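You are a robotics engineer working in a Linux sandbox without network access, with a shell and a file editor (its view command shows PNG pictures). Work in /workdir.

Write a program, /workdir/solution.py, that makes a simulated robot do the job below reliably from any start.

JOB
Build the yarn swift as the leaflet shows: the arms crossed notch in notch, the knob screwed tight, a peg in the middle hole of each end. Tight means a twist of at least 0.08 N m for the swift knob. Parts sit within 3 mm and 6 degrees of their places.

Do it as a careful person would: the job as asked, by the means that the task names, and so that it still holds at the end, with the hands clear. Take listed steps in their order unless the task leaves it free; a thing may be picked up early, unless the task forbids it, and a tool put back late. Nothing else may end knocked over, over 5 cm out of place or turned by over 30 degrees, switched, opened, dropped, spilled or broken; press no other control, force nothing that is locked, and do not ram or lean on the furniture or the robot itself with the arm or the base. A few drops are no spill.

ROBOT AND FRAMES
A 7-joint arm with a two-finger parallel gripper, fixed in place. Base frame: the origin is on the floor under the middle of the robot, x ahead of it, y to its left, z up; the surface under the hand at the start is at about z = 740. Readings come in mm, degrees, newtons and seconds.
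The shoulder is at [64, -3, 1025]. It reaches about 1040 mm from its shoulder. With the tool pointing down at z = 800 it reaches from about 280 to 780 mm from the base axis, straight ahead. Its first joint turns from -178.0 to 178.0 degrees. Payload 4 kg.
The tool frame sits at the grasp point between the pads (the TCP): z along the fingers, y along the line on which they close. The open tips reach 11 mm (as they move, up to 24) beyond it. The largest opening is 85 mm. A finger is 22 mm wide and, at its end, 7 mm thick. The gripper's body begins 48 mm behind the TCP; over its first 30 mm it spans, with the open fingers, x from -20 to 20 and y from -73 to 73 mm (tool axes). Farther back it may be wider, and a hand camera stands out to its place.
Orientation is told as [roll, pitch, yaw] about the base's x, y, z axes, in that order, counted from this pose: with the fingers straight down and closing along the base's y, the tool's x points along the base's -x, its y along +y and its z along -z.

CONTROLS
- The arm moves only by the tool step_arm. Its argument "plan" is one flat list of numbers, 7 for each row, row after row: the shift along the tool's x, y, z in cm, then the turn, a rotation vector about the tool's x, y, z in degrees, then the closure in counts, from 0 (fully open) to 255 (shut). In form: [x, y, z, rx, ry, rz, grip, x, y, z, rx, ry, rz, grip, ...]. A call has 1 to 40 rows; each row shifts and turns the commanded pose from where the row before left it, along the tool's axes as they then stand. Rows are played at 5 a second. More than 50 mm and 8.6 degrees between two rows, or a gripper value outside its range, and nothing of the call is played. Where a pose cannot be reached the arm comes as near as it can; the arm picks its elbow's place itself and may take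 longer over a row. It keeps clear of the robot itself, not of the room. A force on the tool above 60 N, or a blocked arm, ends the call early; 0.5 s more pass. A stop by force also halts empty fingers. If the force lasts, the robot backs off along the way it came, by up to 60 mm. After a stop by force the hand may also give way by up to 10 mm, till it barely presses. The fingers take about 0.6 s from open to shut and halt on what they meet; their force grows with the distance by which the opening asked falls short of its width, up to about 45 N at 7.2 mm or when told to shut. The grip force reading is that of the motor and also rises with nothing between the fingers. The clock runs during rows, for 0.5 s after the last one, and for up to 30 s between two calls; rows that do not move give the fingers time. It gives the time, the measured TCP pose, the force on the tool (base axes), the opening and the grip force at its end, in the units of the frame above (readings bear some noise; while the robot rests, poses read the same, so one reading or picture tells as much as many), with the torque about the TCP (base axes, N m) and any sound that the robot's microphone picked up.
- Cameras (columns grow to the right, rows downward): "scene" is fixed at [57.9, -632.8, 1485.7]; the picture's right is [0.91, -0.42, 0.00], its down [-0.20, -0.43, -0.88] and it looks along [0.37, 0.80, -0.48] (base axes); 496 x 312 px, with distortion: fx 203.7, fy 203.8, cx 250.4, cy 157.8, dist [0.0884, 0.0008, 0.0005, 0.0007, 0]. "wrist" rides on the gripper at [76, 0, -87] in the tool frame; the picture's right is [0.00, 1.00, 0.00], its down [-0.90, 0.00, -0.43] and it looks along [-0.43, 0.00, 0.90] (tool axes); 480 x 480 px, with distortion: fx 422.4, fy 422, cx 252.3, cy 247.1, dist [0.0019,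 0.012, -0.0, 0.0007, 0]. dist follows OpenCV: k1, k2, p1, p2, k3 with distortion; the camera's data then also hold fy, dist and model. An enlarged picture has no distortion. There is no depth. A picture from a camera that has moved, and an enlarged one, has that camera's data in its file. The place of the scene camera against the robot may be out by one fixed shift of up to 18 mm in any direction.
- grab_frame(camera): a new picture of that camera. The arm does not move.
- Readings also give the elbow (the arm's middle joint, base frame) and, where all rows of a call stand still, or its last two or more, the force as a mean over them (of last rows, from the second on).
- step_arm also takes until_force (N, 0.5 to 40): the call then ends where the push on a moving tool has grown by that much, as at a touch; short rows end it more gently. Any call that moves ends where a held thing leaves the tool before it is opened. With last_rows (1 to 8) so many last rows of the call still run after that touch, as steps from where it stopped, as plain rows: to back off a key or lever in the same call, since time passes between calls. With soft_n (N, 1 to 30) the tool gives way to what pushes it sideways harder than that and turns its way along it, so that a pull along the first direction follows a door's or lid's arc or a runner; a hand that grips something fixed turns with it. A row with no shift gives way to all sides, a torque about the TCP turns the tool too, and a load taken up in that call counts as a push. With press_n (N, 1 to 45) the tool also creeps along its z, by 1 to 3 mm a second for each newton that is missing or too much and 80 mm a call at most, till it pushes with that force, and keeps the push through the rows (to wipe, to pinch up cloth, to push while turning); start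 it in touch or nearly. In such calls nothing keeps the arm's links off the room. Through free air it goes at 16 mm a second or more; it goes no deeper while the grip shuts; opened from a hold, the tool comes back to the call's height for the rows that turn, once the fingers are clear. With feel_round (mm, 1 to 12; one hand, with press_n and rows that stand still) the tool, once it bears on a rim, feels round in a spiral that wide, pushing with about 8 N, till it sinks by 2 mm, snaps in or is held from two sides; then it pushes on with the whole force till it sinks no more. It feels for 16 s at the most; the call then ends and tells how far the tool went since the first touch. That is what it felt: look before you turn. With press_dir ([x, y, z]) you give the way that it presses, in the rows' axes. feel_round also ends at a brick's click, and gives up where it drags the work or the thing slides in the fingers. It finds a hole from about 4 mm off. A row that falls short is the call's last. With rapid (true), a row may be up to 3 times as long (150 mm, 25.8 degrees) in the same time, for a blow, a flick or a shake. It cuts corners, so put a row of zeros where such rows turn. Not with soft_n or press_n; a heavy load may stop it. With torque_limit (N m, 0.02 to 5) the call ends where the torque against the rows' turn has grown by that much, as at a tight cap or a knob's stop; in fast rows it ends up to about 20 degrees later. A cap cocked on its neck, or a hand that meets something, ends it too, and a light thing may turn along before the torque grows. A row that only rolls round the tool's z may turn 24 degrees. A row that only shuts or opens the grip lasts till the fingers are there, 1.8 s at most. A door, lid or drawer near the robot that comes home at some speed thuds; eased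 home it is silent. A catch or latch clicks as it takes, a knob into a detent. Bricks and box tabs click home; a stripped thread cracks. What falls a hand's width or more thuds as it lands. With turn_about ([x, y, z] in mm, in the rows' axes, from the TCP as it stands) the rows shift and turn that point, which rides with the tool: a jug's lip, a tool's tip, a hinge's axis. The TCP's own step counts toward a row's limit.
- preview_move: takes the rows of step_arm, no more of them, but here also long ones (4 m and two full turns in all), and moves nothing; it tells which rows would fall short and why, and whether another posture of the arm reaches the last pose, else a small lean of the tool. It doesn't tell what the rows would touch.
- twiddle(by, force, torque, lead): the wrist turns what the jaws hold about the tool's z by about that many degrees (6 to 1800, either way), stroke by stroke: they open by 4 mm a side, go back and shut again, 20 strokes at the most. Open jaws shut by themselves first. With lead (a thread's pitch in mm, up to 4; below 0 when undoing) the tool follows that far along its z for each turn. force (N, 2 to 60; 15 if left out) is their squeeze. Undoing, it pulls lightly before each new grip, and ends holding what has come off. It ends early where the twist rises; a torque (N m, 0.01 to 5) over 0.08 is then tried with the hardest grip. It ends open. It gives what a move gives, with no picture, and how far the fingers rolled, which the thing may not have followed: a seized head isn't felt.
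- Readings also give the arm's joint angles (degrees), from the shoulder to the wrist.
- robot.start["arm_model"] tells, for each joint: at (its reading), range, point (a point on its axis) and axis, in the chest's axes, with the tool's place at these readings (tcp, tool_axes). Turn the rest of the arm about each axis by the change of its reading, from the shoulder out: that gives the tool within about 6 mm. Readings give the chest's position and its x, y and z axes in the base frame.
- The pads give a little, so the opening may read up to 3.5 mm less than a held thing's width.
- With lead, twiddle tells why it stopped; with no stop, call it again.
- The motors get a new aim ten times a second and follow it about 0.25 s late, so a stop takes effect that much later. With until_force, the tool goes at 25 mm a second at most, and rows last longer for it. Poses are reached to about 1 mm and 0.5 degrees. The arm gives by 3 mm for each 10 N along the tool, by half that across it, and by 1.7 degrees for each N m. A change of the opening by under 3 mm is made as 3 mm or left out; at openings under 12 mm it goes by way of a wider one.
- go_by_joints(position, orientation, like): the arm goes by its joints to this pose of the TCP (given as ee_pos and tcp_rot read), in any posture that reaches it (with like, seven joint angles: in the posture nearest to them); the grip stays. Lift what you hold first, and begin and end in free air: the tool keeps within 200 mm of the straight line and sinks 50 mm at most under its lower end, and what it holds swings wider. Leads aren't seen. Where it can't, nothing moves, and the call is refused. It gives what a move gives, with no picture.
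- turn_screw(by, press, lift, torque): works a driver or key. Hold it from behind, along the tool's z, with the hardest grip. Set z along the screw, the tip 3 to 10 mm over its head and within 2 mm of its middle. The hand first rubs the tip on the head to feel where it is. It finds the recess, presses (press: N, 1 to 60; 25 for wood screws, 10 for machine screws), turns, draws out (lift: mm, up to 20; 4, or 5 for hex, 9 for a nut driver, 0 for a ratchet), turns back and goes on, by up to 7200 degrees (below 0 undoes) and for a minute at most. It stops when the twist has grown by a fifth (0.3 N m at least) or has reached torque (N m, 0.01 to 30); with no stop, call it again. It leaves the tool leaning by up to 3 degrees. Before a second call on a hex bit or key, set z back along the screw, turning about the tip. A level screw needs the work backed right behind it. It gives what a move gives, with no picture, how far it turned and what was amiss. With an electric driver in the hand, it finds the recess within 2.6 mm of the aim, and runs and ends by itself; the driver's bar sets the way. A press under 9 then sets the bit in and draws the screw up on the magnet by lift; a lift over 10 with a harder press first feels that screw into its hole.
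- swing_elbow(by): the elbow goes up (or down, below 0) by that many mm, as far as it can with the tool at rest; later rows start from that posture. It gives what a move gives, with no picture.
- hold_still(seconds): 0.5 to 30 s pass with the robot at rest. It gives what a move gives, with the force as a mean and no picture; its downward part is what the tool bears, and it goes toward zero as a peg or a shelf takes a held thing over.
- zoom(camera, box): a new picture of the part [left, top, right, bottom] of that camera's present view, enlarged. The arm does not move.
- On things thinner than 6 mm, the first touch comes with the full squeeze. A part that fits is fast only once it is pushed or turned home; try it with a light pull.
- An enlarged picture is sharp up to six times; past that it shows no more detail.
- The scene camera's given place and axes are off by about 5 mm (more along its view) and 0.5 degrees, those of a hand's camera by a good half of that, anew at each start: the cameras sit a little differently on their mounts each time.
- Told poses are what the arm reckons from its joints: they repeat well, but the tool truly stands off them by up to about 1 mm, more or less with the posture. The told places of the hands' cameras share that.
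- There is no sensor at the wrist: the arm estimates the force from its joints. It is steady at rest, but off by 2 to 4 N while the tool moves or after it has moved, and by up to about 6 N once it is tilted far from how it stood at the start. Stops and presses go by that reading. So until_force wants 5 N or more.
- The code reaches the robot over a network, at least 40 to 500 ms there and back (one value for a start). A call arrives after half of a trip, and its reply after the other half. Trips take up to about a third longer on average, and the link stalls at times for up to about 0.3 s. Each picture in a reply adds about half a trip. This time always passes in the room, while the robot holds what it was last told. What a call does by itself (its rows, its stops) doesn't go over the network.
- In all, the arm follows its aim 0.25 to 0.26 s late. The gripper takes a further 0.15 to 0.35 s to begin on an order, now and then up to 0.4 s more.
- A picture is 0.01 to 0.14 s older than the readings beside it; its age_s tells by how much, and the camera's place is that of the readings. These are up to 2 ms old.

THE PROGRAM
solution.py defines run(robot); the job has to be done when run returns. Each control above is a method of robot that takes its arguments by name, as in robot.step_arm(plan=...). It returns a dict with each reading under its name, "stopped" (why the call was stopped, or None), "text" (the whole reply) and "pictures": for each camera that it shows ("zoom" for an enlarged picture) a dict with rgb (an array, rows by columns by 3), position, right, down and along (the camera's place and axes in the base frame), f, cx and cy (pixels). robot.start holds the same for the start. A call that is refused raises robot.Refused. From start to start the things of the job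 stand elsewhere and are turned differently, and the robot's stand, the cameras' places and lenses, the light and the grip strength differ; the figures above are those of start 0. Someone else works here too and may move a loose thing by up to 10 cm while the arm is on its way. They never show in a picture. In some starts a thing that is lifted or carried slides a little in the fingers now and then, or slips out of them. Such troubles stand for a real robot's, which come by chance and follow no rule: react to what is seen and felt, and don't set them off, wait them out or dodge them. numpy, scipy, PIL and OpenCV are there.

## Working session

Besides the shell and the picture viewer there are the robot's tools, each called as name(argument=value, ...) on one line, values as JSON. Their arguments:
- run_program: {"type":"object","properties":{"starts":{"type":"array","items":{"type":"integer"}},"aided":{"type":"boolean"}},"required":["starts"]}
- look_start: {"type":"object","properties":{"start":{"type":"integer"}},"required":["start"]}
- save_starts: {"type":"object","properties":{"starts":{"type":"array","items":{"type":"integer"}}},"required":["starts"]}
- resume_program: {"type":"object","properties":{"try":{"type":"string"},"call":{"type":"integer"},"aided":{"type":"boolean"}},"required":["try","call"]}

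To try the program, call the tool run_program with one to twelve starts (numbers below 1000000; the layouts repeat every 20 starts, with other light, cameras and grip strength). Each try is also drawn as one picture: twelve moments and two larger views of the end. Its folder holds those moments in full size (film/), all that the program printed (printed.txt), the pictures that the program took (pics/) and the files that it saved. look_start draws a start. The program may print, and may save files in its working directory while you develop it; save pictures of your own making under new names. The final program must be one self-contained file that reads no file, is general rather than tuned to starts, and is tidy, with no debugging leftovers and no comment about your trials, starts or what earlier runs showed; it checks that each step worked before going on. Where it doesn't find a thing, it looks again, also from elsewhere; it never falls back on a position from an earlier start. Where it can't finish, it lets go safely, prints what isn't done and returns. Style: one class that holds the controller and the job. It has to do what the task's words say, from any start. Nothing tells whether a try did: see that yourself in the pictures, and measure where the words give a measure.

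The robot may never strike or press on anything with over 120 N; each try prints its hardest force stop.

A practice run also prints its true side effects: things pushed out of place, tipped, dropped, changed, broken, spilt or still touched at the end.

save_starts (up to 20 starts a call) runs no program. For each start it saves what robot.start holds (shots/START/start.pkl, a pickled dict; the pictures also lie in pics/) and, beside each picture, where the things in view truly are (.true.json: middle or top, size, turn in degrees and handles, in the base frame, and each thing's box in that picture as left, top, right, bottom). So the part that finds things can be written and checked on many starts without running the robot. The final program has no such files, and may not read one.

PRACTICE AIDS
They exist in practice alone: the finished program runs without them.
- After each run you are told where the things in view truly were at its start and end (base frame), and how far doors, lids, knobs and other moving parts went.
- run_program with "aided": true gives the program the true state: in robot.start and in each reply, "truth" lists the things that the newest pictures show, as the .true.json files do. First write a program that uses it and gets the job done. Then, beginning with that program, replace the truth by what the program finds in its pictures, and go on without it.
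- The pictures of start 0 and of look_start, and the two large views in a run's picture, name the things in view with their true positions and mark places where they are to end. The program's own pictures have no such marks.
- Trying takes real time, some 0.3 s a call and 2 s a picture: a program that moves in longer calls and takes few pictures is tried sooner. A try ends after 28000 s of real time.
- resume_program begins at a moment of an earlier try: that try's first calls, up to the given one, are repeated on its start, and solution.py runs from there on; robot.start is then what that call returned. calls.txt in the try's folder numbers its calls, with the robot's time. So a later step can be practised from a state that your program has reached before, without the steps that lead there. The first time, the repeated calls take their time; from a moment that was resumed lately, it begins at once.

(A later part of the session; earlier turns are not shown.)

```bash
cd /workdir && tail -30 runs/023_start0/log.txt && wc -l src/*.py debug.py
```

```text
Refused: -1.0 is not a number from 0 to 255

 643.1  Traceback (most recent call last):
  File "solution.py", line 1453, in run
    b.run()
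    ~~~~~^^
  File "solution.py", line 1380, in run
    self.let_go()
    ~~~~~~~~~~~^^
  File "solution.py", line 1410, in g
    try: r = f(self, *a, **k)
             ~^^^^^^^^^^^^^^^
  File "solution.py", line 1357, in let_go
    self.set_opening(max(self.opening, OPENINGS["peg"]))
    ~~~~~~~~~~~~~~~~^^^^^^^^^^^^^^^^^^^^^^^^^^^^^^^^^^^^
  File "solution.py", line 695, in set_opening
    self.follow([self.aim])
    ~~~~~~~~~~~^^^^^^^^^^^^
  File "solution.py", line 679, in follow
    stopped = self.note(self.robot.step_arm(plan=np.ravel(rows[first:first + 40]).tolist(), **options))
                        ~~~~~~~~~~~~~~~~~~~^^^^^^^^^^^^^^^^^^^^^^^^^^^^^^^^^^^^^^^^^^^^^^^^^^^^^^^^^^^
           ~~~~~~~~~~~~^^
Refused: -1.0 is not a number from 0 to 255

 643.1  cpu 21.640837362
  289 src/a_geometry.py
  255 src/b_vision.py
   63 src/c_arm.py
  779 src/d_job.py
   69 debug.py
 1455 total
```

```bash
cd /workdir && cat src/a_geometry.py src/b_vision.py
```

```text
"""Build the yarn swift: lower arm, upper arm, knob, then a peg in each middle hole.

Lengths are in mm and angles in degrees. A pose is a 4 x 4 matrix. Parts are found by fitting the outlines of
their models to the pictures of the wrist camera, which is first calibrated on the parts themselves.
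"""
from itertools import chain, combinations, product
from types import SimpleNamespace

import cv2
import numpy as np
from numpy.linalg import inv, norm
from scipy.ndimage import gaussian_filter1d
from scipy.optimize import least_squares
from scipy.spatial.transform import Rotation

X, Y, Z = np.eye(3)
FLAT = np.array([1.0, 1.0, 0.0])

# The bench. The board's frame lies under the foot, with x along the arms and y towards the leaflet.
TABLE, BOARD_THICKNESS = 740.0, 9.0
BOARD_EDGES = np.array([[-340.0, -205.0], [340.0, 135.0]])
BLOCK_SIZE, BLOCK_HEIGHT, PEG_SPACINGS = np.array([110.0, 120.0]), 15.0, (60.0, 70.0)
LEAFLET_DISTANCE, LEAFLET_SLOPE = 212.0, 0.27

# An arm: origin in its middle, x along it, the notch towards +z. Boxes are (low corner, high corner).
ARM_LENGTH, ARM_WIDTH, ARM_HEIGHT, NOTCH = 400.0, 26.0, 18.0, 27.0
ARM_BOXES = np.array([[[-200, -13, -9], [-NOTCH / 2, 13, 9]],
                      [[-NOTCH / 2, -13, -9], [NOTCH / 2, 13, 0]],
                      [[NOTCH / 2, -13, -9], [200, 13, 9]]])
OPEN_HOLES, MIDDLE_HOLE = (-185.0, -115.0, 115.0, 185.0), 150.0
HOLE_RADIUS, BORE_RADIUS = 5.4, 4.5

# Turned parts: (radius, height) from the bottom of the axis to its top.
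PROFILES = {
    "foot": np.array([(0, 0), (65, 0), (65, 10), (26, 22), (17, 36), (16, 40), (4, 40), (3.2, 72), (0, 72)]),
    "knob": np.array([(0, 0), (13, 0), (14.8, 1.8), (14.8, 18), (14, 21), (11, 24), (5, 26), (0, 26)]),
    "peg": np.array([(0, 0), (3.5, 0), (5, 2), (5, 14), (8.5, 14), (8.5, 18), (8, 21), (8, 88), (6, 94),
                     (9, 97.5), (9, 101), (6, 104), (0, 104)]),
}
WASHER_RADIUS, WASHER_TOP, STUD_TOP = 16.0, 40.0, 72.0
PIN_LENGTH, PEG_LENGTH = 14.0, 104.0
KNOB_HEIGHT, KNOB_SEAT, THREAD_PITCH = 26.0, 60.0, 1.25

ARMS = ("lower arm", "upper arm")
PEGS = ("first peg", "second peg", "third peg", "fourth peg")
HOLES = [(arm, end) for arm in ARMS[::-1] for end in (1, -1)]

# The opening with which the hand comes down on a part, and the height along a turned part at which it grips.
OPENINGS = {"arm": 48.0, "knob": 50.0, "peg": 38.0}
GRIP_HEIGHTS = {"knob": 13.0, "peg": 66.0}
WIDE_OPEN, HOVER = 85.0, 70.0
KNOB_TORQUE = 0.18

# How each part's colour stands out, as weights on log red, green and blue.
TINTS = {"arm": (1, 0, -1), "foot": (-1, 1, 0), "knob": (0.5, -1, 0.5), "peg": (1, -0.8, -0.2)}
# What marks an edge: weights on the step in the part's colour, in brightness and in anything.
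RIMS = {"arm": (1, 0, 0.3), "foot": (1, 0, 0.3), "knob": (1, 0, 0.5), "peg": (0.5, 0, 0.7)}
HOLE, BRIGHTER, CREASE = (0.3, 1, 0.2), (0, 1, 0), (0, 0, 1)
# The share of its outline that a picture must bear out for a part to be taken as there, or as worth a closer look.
GOOD_FIT, FAIR_FIT = 0.58, 0.35


# ---------------------------------------------------------------- poses

def unit(vectors):
    return vectors / np.maximum(norm(vectors, axis=-1, keepdims=True), 1e-9)


def turn(rotation_vector):
    return Rotation.from_rotvec(rotation_vector, degrees=True).as_matrix()


def turn_of(axes):
    return Rotation.from_matrix(axes).as_rotvec(degrees=True)


def kind_of(name):
    return name.split()[-1]


def pose_of(position=(0, 0, 0), axes=np.eye(3)):
    pose = np.eye(4)
    pose[:3, :3], pose[:3, 3] = axes, position
    return pose


def place(pose, points):
    return np.asarray(points, float) @ pose[:3, :3].T + pose[:3, 3]


def shifted(pose, shift):
    return pose_of(pose[:3, 3] + shift, pose[:3, :3])


def nudged(pose, step):
    """The pose shifted by step[:3] and turned about its own origin by step[3:], both in the outer axes."""
    return pose_of(pose[:3, 3] + step[:3], turn(step[3:]) @ pose[:3, :3])


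def difference(pose, reference):
    """The step that nudges the reference onto the pose."""
    return np.r_[pose[:3, 3] - reference[:3, 3], turn_of(pose[:3, :3] @ reference[:3, :3].T)]


def wrap(angle):
    return (angle + 180) % 360 - 180


def heading(vector):
    return np.degrees(np.arctan2(vector[1], vector[0]))


def direction(angle):
    return turn(Z * angle) @ X


def angle_between(a, b):
    return np.degrees(np.arctan2(norm(np.cross(a, b)), a @ b))


def swing(a, b):
    """The least turn that takes direction a to direction b."""
    return turn(unit(np.cross(a, b) + 1e-8 * X) * angle_between(a, b))


def tool_axes(yaw, lean=0.0, roll=0.0):
    """Tool axes; a positive lean swings the fingers towards the camera's side."""
    return Rotation.from_euler("ZXY", [yaw, roll, lean], degrees=True).as_matrix() @ np.diag([-1, 1, -1])


def tool_angles(axes):
    yaw, roll, lean = Rotation.from_matrix(axes @ np.diag([-1, 1, -1])).as_euler("ZXY", degrees=True)
    return np.array([yaw, lean, roll])


# ---------------------------------------------------------------- solids

def fingertip_reach(opening):
    """How far the tips stand beyond the TCP; the fingers swing on 57 mm links."""
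    return 24 - 57 + np.sqrt(57 ** 2 - (opening / 2 - 5) ** 2)


def hand_boxes(opening):
    """Fingers, links, body and camera in the tool frame."""
    half, tip = opening / 2, fingertip_reach(opening)
    finger = np.array([[[-11, half, tip - 38], [11, half + 8, tip]],
                       [[-8, half + 6, tip - 55], [8, half + 15, tip - 13]],
                       [[-14, half + 3, tip - 58], [14, half + 24, tip - 34]],
                       [[-20, half / 2 + 12, -80], [20, half / 2 + 52, tip - 50]]])
    other = np.sort(finger * [1, -1, 1], axis=1)
    body = [[[-20, -45, -80], [20, 45, -48]], [[-42, -48, -310], [42, 48, -78]]]
    camera = [[[40, -35, -130], [102, 35, -86]]]
    return np.concatenate([finger, other, body, camera])


def box_corners(boxes):
    return np.array([corner for box in boxes for corner in product(*box.T)], float)


def box_distance(boxes, points):
    """Signed distance of points from a set of boxes."""
    out = np.abs(points[..., None, :] - boxes.mean(axis=1)) - np.ptp(boxes, axis=1) / 2
    return (norm(np.maximum(out, 0), axis=-1) + np.minimum(out.max(axis=-1), 0)).min(axis=-1)


def distance(kind, points):
    """Signed distance, roughly, of points in a part's frame from that part."""
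    if kind == "arm":
        return box_distance(ARM_BOXES, points)
    radii, heights = PROFILES[kind][1:-1].T
    sideways = norm(points[..., :2], axis=-1) - np.interp(points[..., 2], heights, radii)
    return np.maximum(sideways, np.abs(points[..., 2] - heights[-1] / 2) - heights[-1] / 2)


def spaced(start, end, step):
    """Evenly spaced points between two points, the ends left out."""
    count = max(1, round(norm(np.subtract(end, start)) / step))
    return start + (np.arange(count)[:, None] + 0.5) / count * np.subtract(end, start)


def ring(count):
    angles = 2 * np.pi * (np.arange(count) + 0.5) / count
    return np.c_[np.cos(angles), np.sin(angles), np.zeros(count)]


def box_points(boxes, step):
    return np.array([point for low, high in boxes for point in product(
        *[np.linspace(a, b, 2 + int((b - a) / step)) for a, b in zip(low, high)])])


def surface(kind):
    """Points that cover a part, in its frame."""
    if kind == "arm":
        return box_points(ARM_BOXES, 8)
    profile = PROFILES[kind]
    steps = np.concatenate([profile[1:-1]] + [spaced(a, b, 7) for a, b in zip(profile, profile[1:])])
    return np.concatenate([ring(8 + int(radius)) * radius + Z * height for radius, height in steps])


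SURFACES = {kind: surface(kind) for kind in TINTS}
MIDDLES = {kind: (points.min(axis=0) + points.max(axis=0)) / 2 * Z for kind, points in SURFACES.items()}


def resting(kind, axes, point):
    """A part in this turn, with its middle over a point and its lowest place at the point's height."""
    depth = ((SURFACES[kind] - MIDDLES[kind]) @ axes[2]).min()
    return pose_of(point - Z * depth - axes @ MIDDLES[kind], axes)


def tilt_of(pose):
    return angle_between(pose[:3, 2], Z)


# ---------------------------------------------------------------- outlines

def edge_set(points, tangents, outwards, mark, weight=1.0):
    """Rows of point, tangent, outward direction, edge mark and weight."""
    columns = np.broadcast_arrays(points, tangents, outwards, np.array(mark))
    return np.c_[np.hstack(columns), np.full(len(points), weight)]


def circle_edges(centre, radius, count, mark, outward=1):
    spokes = ring(count)
    return edge_set(centre + radius * spokes, np.cross(Z, spokes), outward * spokes, mark)


def arm_outline(eye):
    """The edges of an arm that show from a viewpoint in its frame."""
    edges = []
    for index, box in enumerate(ARM_BOXES):
        for along, first, second in ((0, 1, 2), (1, 0, 2), (2, 0, 1)):
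            if index == 1 and along != 0:
                continue
            for i, j in product((0, 1), repeat=2):
                ends = box.copy()
                ends[:, first], ends[:, second] = box[i, first], box[j, second]
                normals = np.eye(3)[[first, second]] * [[2 * i - 1], [2 * j - 1]]
                facing = normals @ (eye - ends[0])
                if facing[0] * facing[1] < 0:
                    points = spaced(ends[0], ends[1], 6 if along == 0 else 3)
                    in_notch = along != 0 and abs(ends[0, 0]) < NOTCH
                    if in_notch and ends[:, 2].min() < 0:
                        continue
                    edges.append(edge_set(points, np.eye(3)[along], normals.sum(axis=0),
                                          CREASE if in_notch else RIMS["arm"], 0.5 if facing.max() > -facing.min() else 0.15))
    if abs(eye[2]) > 0.3 * abs(eye[1]) + ARM_HEIGHT:
        face = np.sign(eye[2]) * ARM_HEIGHT / 2
        edges += [circle_edges(np.array([s, 0, face]), HOLE_RADIUS, 24, HOLE, -1) for s in OPEN_HOLES]
        edges.append(circle_edges(Z * min(face, 0), BORE_RADIUS, 24, HOLE, -1))
    return np.concatenate(edges)


def turned_outline(kind, eye):
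    """The silhouette of a turned part, and its sharpest creases, from a viewpoint in its frame."""
    profile = PROFILES[kind]
    slopes = unit(np.diff(profile, axis=0))
    normals = np.c_[slopes[:, 1], -slopes[:, 0]]
    edges = [circle_edges(Z * (WASHER_TOP - 0.5), WASHER_RADIUS, 100, BRIGHTER)] if kind == "foot" else []
    for k in range(1, len(profile) - 1):
        (radius, height), before, after = profile[k], normals[k - 1], normals[k]
        if before[0] * after[1] - before[1] * after[0] <= 0:
            continue
        spokes = ring(int(24 + 2 * radius))
        points = radius * spokes + Z * height
        faces = [spokes * normal[0] + Z * normal[1] for normal in (before, after)]
        front = [((eye - points) * face).sum(axis=1) > 0 for face in faces]
        parts = points, np.cross(Z, spokes), faces[0] + faces[1]
        if k == len(profile) - 2 and kind != "knob" and front[1].all():
            edges.append(edge_set(*parts, CREASE))
        elif kind != "foot" or radius == profile[:, 0].max():
            edges.append(edge_set(*parts, RIMS[kind], 0.3 if kind == "foot" else 1)[front[0] != front[1]])
    for start, end, slope, normal in zip(profile, profile[1:], slopes, normals):
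        if normal[0] < 0.1 or kind == "foot" or norm(eye[:2]) < 1:
            continue
        cosine = (start[0] - normal[1] / normal[0] * (eye[2] - start[1])) / norm(eye[:2])
        if abs(cosine) < 1:
            steps = spaced(start, end, 2.5)
            for side in (-1, 1):
                spoke = direction(heading(eye) + side * np.degrees(np.arccos(cosine)))
                edges.append(edge_set(steps[:, :1] * spoke + steps[:, 1:] * Z, slope[0] * spoke + slope[1] * Z,
                                      normal[0] * spoke + normal[1] * Z, RIMS[kind]))
    return np.concatenate(edges)


def outline(kind, eye):
    """Edges as rows of edge_set, without those that the part itself hides."""
    edges = arm_outline(eye) if kind == "arm" else turned_outline(kind, eye)
    rays = edges[:, None, :3] + unit(eye - edges[:, None, :3]) * np.geomspace(2, 100, 20)[:, None]
    return edges[distance(kind, rays).min(axis=1) > -0.2]


# ---------------------------------------------------------------- pictures

def told_mount(picture, tool):
    """The camera's pose in the tool frame, as the robot tells it."""
    left, _, right = np.linalg.svd(np.array([picture["right"], picture["down"], picture["along"]]).T)
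    return inv(tool) @ pose_of(picture["position"], left @ right)


def make_view(picture, tool, opening, mount):
    return SimpleNamespace(rgb=np.float32(picture["rgb"]), tool=tool, camera=tool @ mount, hand=hand_boxes(opening),
                           focal=np.array([picture["f"], picture.get("fy", picture["f"])]),
                           centre=np.array([picture["cx"], picture["cy"]]), dist=picture.get("dist", np.zeros(5)))


def project(view, points, camera=None):
    local = place(inv(view.camera if camera is None else camera), points)
    x, y = np.moveaxis(np.clip(local[..., :2] / np.maximum(local[..., 2:], 1), -2, 2), -1, 0)
    k1, k2, p1, p2, k3 = view.dist
    r2 = x * x + y * y
    bulge = 1 + r2 * (k1 + r2 * (k2 + r2 * k3))
    return view.centre + view.focal * np.stack([x * bulge + 2 * p1 * x * y + p2 * (r2 + 2 * x * x),
                                                y * bulge + 2 * p2 * x * y + p1 * (r2 + 2 * y * y)], axis=-1)


def sample(image, pixels):
    return cv2.remap(image, np.float32(pixels), None, cv2.INTER_CUBIC, borderMode=cv2.BORDER_REPLICATE)


def in_picture(view, pixels, margin):
    return ((pixels >= margin) & (pixels <= np.array(view.rgb.shape[1::-1]) - 1 - margin)).all(axis=-1)


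def behind_boxes(view, points, pose, boxes):
    """Which lines of sight to these points pass through one of the boxes."""
    eye, ends = place(inv(pose), view.camera[:3, 3]), place(inv(pose), points)
    ways = (ends - eye)[:, None]
    with np.errstate(divide="ignore", invalid="ignore"):
        first, second = (boxes[:, 0] - eye) / ways, (boxes[:, 1] - eye) / ways
    enter, leave = np.minimum(first, second).max(axis=-1), np.maximum(first, second).min(axis=-1)
    return ((enter < leave) & (enter > 0.05) & (enter < 1)).any(axis=1)


def hidden(view, points, others=()):
    """Which points lie behind the hand or behind other parts, given as (kind, pose)."""
    behind = behind_boxes(view, points, view.tool, view.hand)
    for kind, pose in others:
        if kind == "arm":
            behind |= behind_boxes(view, points, pose, ARM_BOXES + [[-1], [1]] * FLAT)
            continue
        eye, ends = place(inv(pose), view.camera[:3, 3]), place(inv(pose), points)
        ways = unit(eye - ends)
        nearest = ((Z * PROFILES[kind][-1, 1] / 2 - ends) * ways).sum(axis=1)
        lengths = np.maximum(nearest[:, None] + np.linspace(-1, 1, 25) * PROFILES[kind].max() * 0.6, 3)
        behind |= distance(kind, ends[:, None] + ways[:, None] * lengths[..., None]).min(axis=1) < 1
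    return behind


# ---------------------------------------------------------------- fitting outlines

def match_edges(view, kind, pose, reach, others=()):
    """Search across the part's expected outline, up to reach mm to each side, for its edges in the picture."""
    edges = outline(kind, place(inv(pose), view.camera[:3, 3]))
    points = place(pose, edges[:, :3])
    pixels = project(view, points)
    seen = in_picture(view, pixels, 4) & ~hidden(view, points, others)
    if seen.sum() < 6:
        return None
    edges, points, pixels = edges[seen], points[seen], pixels[seen]
    along = unit(project(view, points + 0.1 * edges[:, 3:6] @ pose[:3, :3].T) - pixels)
    across = along[:, ::-1] * [1, -1]
    outward = project(view, points + 0.1 * edges[:, 6:9] @ pose[:3, :3].T) - pixels
    across *= np.where((outward * across).sum(axis=1, keepdims=True) < 0, -1, 1)
    scale = view.focal[0] / norm(points - view.camera[:3, 3], axis=1)
    span = max(2.5, reach * np.median(scale))
    blur = max(0.9, span / 7)
    offsets = np.arange(-round((span + 3 * blur) / blur * 2), round((span + 3 * blur) / blur * 2) + 1) * blur / 2
    line = pixels[:, None] + offsets[:, None] * across[:, None]
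    colours = np.mean([sample(view.rgb, line + side * along[:, None]) for side in (-1.2, 0, 1.2)], axis=0)
    # Blur spreads bright over dark, except in linear light; so steps in brightness are placed there.
    gamma = 1 + 1.2 * edges[:, 10, None, None]
    colours = (np.maximum(colours, 0) + 15) ** gamma
    step = -7 * gaussian_filter1d(colours, 2, axis=1, order=1) / colours.mean(axis=1, keepdims=True) / gamma
    strength = (edges[:, 9:10] * (step @ TINTS[kind]) + edges[:, 10:11] * step.mean(axis=2)
                + edges[:, 11:12] * norm(step, axis=2) / np.sqrt(3))
    middle, low, high = strength[:, 1:-1], strength[:, :-2], strength[:, 2:]
    peaks = np.where((middle >= low) & (middle > high), middle, 0) * np.maximum(
        0, 1 - (offsets[1:-1] / (1.3 * span)) ** 2)
    pick = np.arange(len(peaks)), peaks.argmax(axis=1)
    fraction = (high - low)[pick] / np.maximum(2 * (2 * middle - low - high)[pick], 1e-6)
    offset = offsets[1:-1][pick[1]] + np.clip(fraction, -1, 1) * blur / 2
    return SimpleNamespace(view=view, local=edges[:, :3], found=pixels + offset[:, None] * across, across=across,
                           scale=scale, weight=edges[:, 12], clarity=np.clip((peaks[pick] - 0.03) / 0.12, 0, 1))


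def misfit(match, pose, camera=None):
    """How far, in mm, the matched edges lie from those of the part in this pose."""
    error = project(match.view, place(pose, match.local), camera) - match.found
    return (error * match.across).sum(axis=1) / match.scale


def fit(views, kind, guess, spread, reach, others=(), axes=np.eye(3), start=None):
    """Fit a part to pictures. The spread is that of the guess: shifts and turns along the given axes.

    Gives the pose, the share of the outline in view that the pictures bear out, and the amount in view.
    """
    prior = np.kron(np.eye(2), axes.T) / np.array(spread, float)[:, None]
    pose = guess if start is None else start
    reaches = [reach * 0.6 ** k for k in range(8) if reach * 0.6 ** k > 1.0] + [1.0, 0.8]
    for reach in reaches:
        matches = [match for match in (match_edges(view, kind, pose, reach, others) for view in views) if match]
        if not matches:
            return SimpleNamespace(pose=guess, score=0.0, amount=0.0, matches=[])
        errors = np.concatenate([misfit(match, pose) for match in matches])
        slopes = np.array([np.concatenate([misfit(match, nudged(pose, 0.05 * step)) for match in matches]) - errors
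                           for step in np.eye(6)]).T / 0.05
        pixel = np.concatenate([1 / match.scale for match in matches])
        weight = np.concatenate([match.weight for match in matches])
        clarity = np.concatenate([match.clarity for match in matches])
        noise = np.maximum(0.25 * reach, 0.6 * pixel)
        step, offset = np.zeros(6), difference(pose, guess)
        for softness in (3, 2, 1.4, 1, 1, 1):
            trust = weight * clarity / (1 + ((errors + slopes @ step) / (softness * noise)) ** 2) ** 2 / (2 * noise) ** 2
            step = -np.linalg.solve(slopes.T @ (trust[:, None] * slopes) + prior.T @ prior,
                                    slopes.T @ (trust * errors) + prior.T @ prior @ offset)
        pose = nudged(pose, step)
    agreement = clarity * np.exp(-((errors + slopes @ step) / np.maximum(0.6, 1.6 * pixel)) ** 2)
    return SimpleNamespace(pose=pose, score=weight @ agreement / weight.sum(), amount=weight.sum(), matches=matches)


def best_fit(views, kind, guesses, spread, reach, others=()):
    return max((fit(views, kind, guess, spread, reach, others) for guess in guesses), key=lambda found: found.score)


def calibrate(sightings, mount, floor):
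    """The camera's pose in the tool frame and the height of the board, from level parts seen in several turns of the hand.

    Each sighting is (number of the part, its pose, matched edges).
    """
    numbers = sorted({number for number, _, _ in sightings})
    poses = {number: pose for number, pose, _ in sightings}

    def errors(values):
        moved = {number: nudged(poses[number], [x, y, values[6], 0, 0, spin])
                 for number, (x, y, spin) in zip(numbers, values[7:].reshape(-1, 3))}
        misfits = [misfit(match, moved[number], match.view.tool @ nudged(mount, values[:6]))
                   * np.sqrt(match.weight) * match.clarity for number, _, match in sightings]
        return np.concatenate(misfits)

    def residuals(values):
        soft = 0.3 * np.arcsinh(errors(values) / 0.3)
        level = floor + values[6] - TABLE - BOARD_THICKNESS
        return np.r_[soft, values[:3] / 3, values[3:6] / 0.4, level / 1.0, values[7:] / 30]

    values = least_squares(residuals, np.zeros(7 + 3 * len(numbers)), max_nfev=20).x
    return nudged(mount, values[:6]), floor + values[6]


# ---------------------------------------------------------------- searching whole pictures

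def overhead(view, centre, size, step, angle=0.0, others=()):
    """The picture as a map of the level plane through centre: log colours, where they are seen, and the places."""
    ticks = np.arange(-size / 2, size / 2, step)
    grid = centre + ticks[None, :, None] * direction(angle) + ticks[:, None, None] * direction(angle + 90)
    pixels = project(view, grid)
    coarse = grid[::4, ::4]
    covered = hidden(view, coarse.reshape(-1, 3), others).reshape(coarse.shape[:2])
    covered = cv2.resize(cv2.dilate(np.uint8(covered), np.ones((3, 3))), grid.shape[:2], interpolation=cv2.INTER_NEAREST)
    colours = np.log(np.maximum(sample(cv2.GaussianBlur(view.rgb, (0, 0), 0.7), pixels), 0) + 15)
    return colours, np.float32(in_picture(view, pixels, 2) & (covered == 0)), grid


def local_mean(field, seen, mask):
    """The mean of the seen part of a field under a mask, at each place; nan where too little is seen."""
    kernel = np.float32(mask / mask.sum())
    share = cv2.filter2D(seen, -1, kernel, borderType=cv2.BORDER_CONSTANT)
    total = cv2.filter2D(np.float32(field * seen), -1, kernel, borderType=cv2.BORDER_CONSTANT)
    return np.where(share > 0.6, total / np.maximum(share, 0.6), np.nan)


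def peaks(scores, least, count, apart):
    """The highest places of a map, at least so many cells apart, as indices."""
    scores, found = np.nan_to_num(scores, nan=-1.0), []
    while len(found) < count and scores.max() >= least:
        row, column = np.unravel_index(scores.argmax(), scores.shape)
        found.append((row, column))
        scores[max(0, row - apart):row + apart + 1, max(0, column - apart):column + apart + 1] = -1
    return found


def gaze_point(view, height):
    origin, along = view.camera[:3, 3], view.camera[:3, 2]
    return origin + along * (height - origin[2]) / along[2]


def field_of(view, height):
    """The middle and width of what a picture shows of a level plane."""
    centre = gaze_point(view, height)
    return centre, 1.5 * norm(centre - view.camera[:3, 3])


def find_blobs(view, kind, height, radius, least, others=()):
    """Middles of round patches of a part's colour."""
    step = radius / 10
    colours, seen, grid = overhead(view, *field_of(view, height), step, others=others)
    field = colours @ TINTS[kind]
    ranges = np.hypot(*np.mgrid[-16:17, -16:17])
    scores = local_mean(field, seen, ranges < 9) - local_mean(field, seen, (ranges > 12) & (ranges < 16))
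    return [grid[peak] for peak in peaks(scores, least, 3, 20)]


def find_bars(view, kind, height, length, width, least, others=()):
    """Middles and headings of straight bars of a part's colour, the clearest first."""
    step = width / 8
    colours, seen, grid = overhead(view, *field_of(view, height), step, others=others)
    layers = np.float32(np.dstack([np.clip(colours @ TINTS[kind] - np.median((colours @ TINTS[kind])[seen > 0]),
                                           -0.1, 0.5) * seen, seen]))
    cells, size = round(length / step), len(grid)
    found = []
    for angle in np.arange(0, 180, np.degrees(0.5 * width / length)):
        warp = cv2.getRotationMatrix2D((size / 2, size / 2), angle, 1)
        turned = cv2.warpAffine(layers, warp, (size, size))

        def mean(long, wide, down=0, right=0):
            sums = np.roll(cv2.blur(turned, (long, wide), borderType=cv2.BORDER_CONSTANT), (down, right), (0, 1))
            return np.where(sums[..., 1] > 0.5, sums[..., 0] / np.maximum(sums[..., 1], 0.5), np.nan)

        ends = np.fmax(mean(5, 7, right=cells // 2 + 4), mean(5, 7, right=-cells // 2 - 4))
        scores = mean(cells, 7) - np.maximum(mean(cells, 3, 7), mean(cells, 3, -7)) - 0.15 * np.nan_to_num(ends)
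        for row, column in peaks(scores, least, 5, 8):
            x, y = cv2.invertAffineTransform(warp) @ [column, row, 1]
            found.append((scores[row, column], grid[0, 0] + step * np.array([x, y, 0]), angle))
    bars = []
    for _, middle, angle in sorted(found, key=lambda bar: -bar[0]):
        if all(abs((middle - other) @ direction(way + 90)) > width or abs((middle - other) @ direction(way)) > length
               or abs(wrap(2 * (angle - way))) > 40 for other, way in bars):
            bars.append((middle, angle))
    return bars[:4]


def find_heads(views, centre, size):
    """Places where the round heads of standing pegs show in all the views; centre is at the height of their tops."""
    step = 0.6
    rows, columns = np.mgrid[-20:21, -20:21] * step
    doubled = 2 * np.arctan2(rows, columns)
    scores = []
    for view, (radius, depth) in product(views, ((6, 0), (9, 4))):
        colours, seen, grid = overhead(view, centre - Z * depth, size, step)
        gx, gy = (cv2.Sobel(cv2.GaussianBlur(colours, (0, 0), 1), -1, *order, scale=1 / 8) for order in ((1, 0), (0, 1)))
        limit = seen / ((gx * gx + gy * gy).sum(axis=2) + 0.03 ** 2)
        band = np.exp(-((np.hypot(rows, columns) - radius) / 0.8) ** 2)
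        scores.append(sum(cv2.filter2D(np.float32(field.sum(axis=2) * limit), -1, band * wave / band.sum())
                          for field, wave in ((gx * gx - gy * gy, np.cos(doubled)), (2 * gx * gy, np.sin(doubled)))))
    return [grid[peak] * FLAT + Z * centre[2] for peak in peaks(np.mean(scores, axis=0), 0.15, 6, 30)]
```

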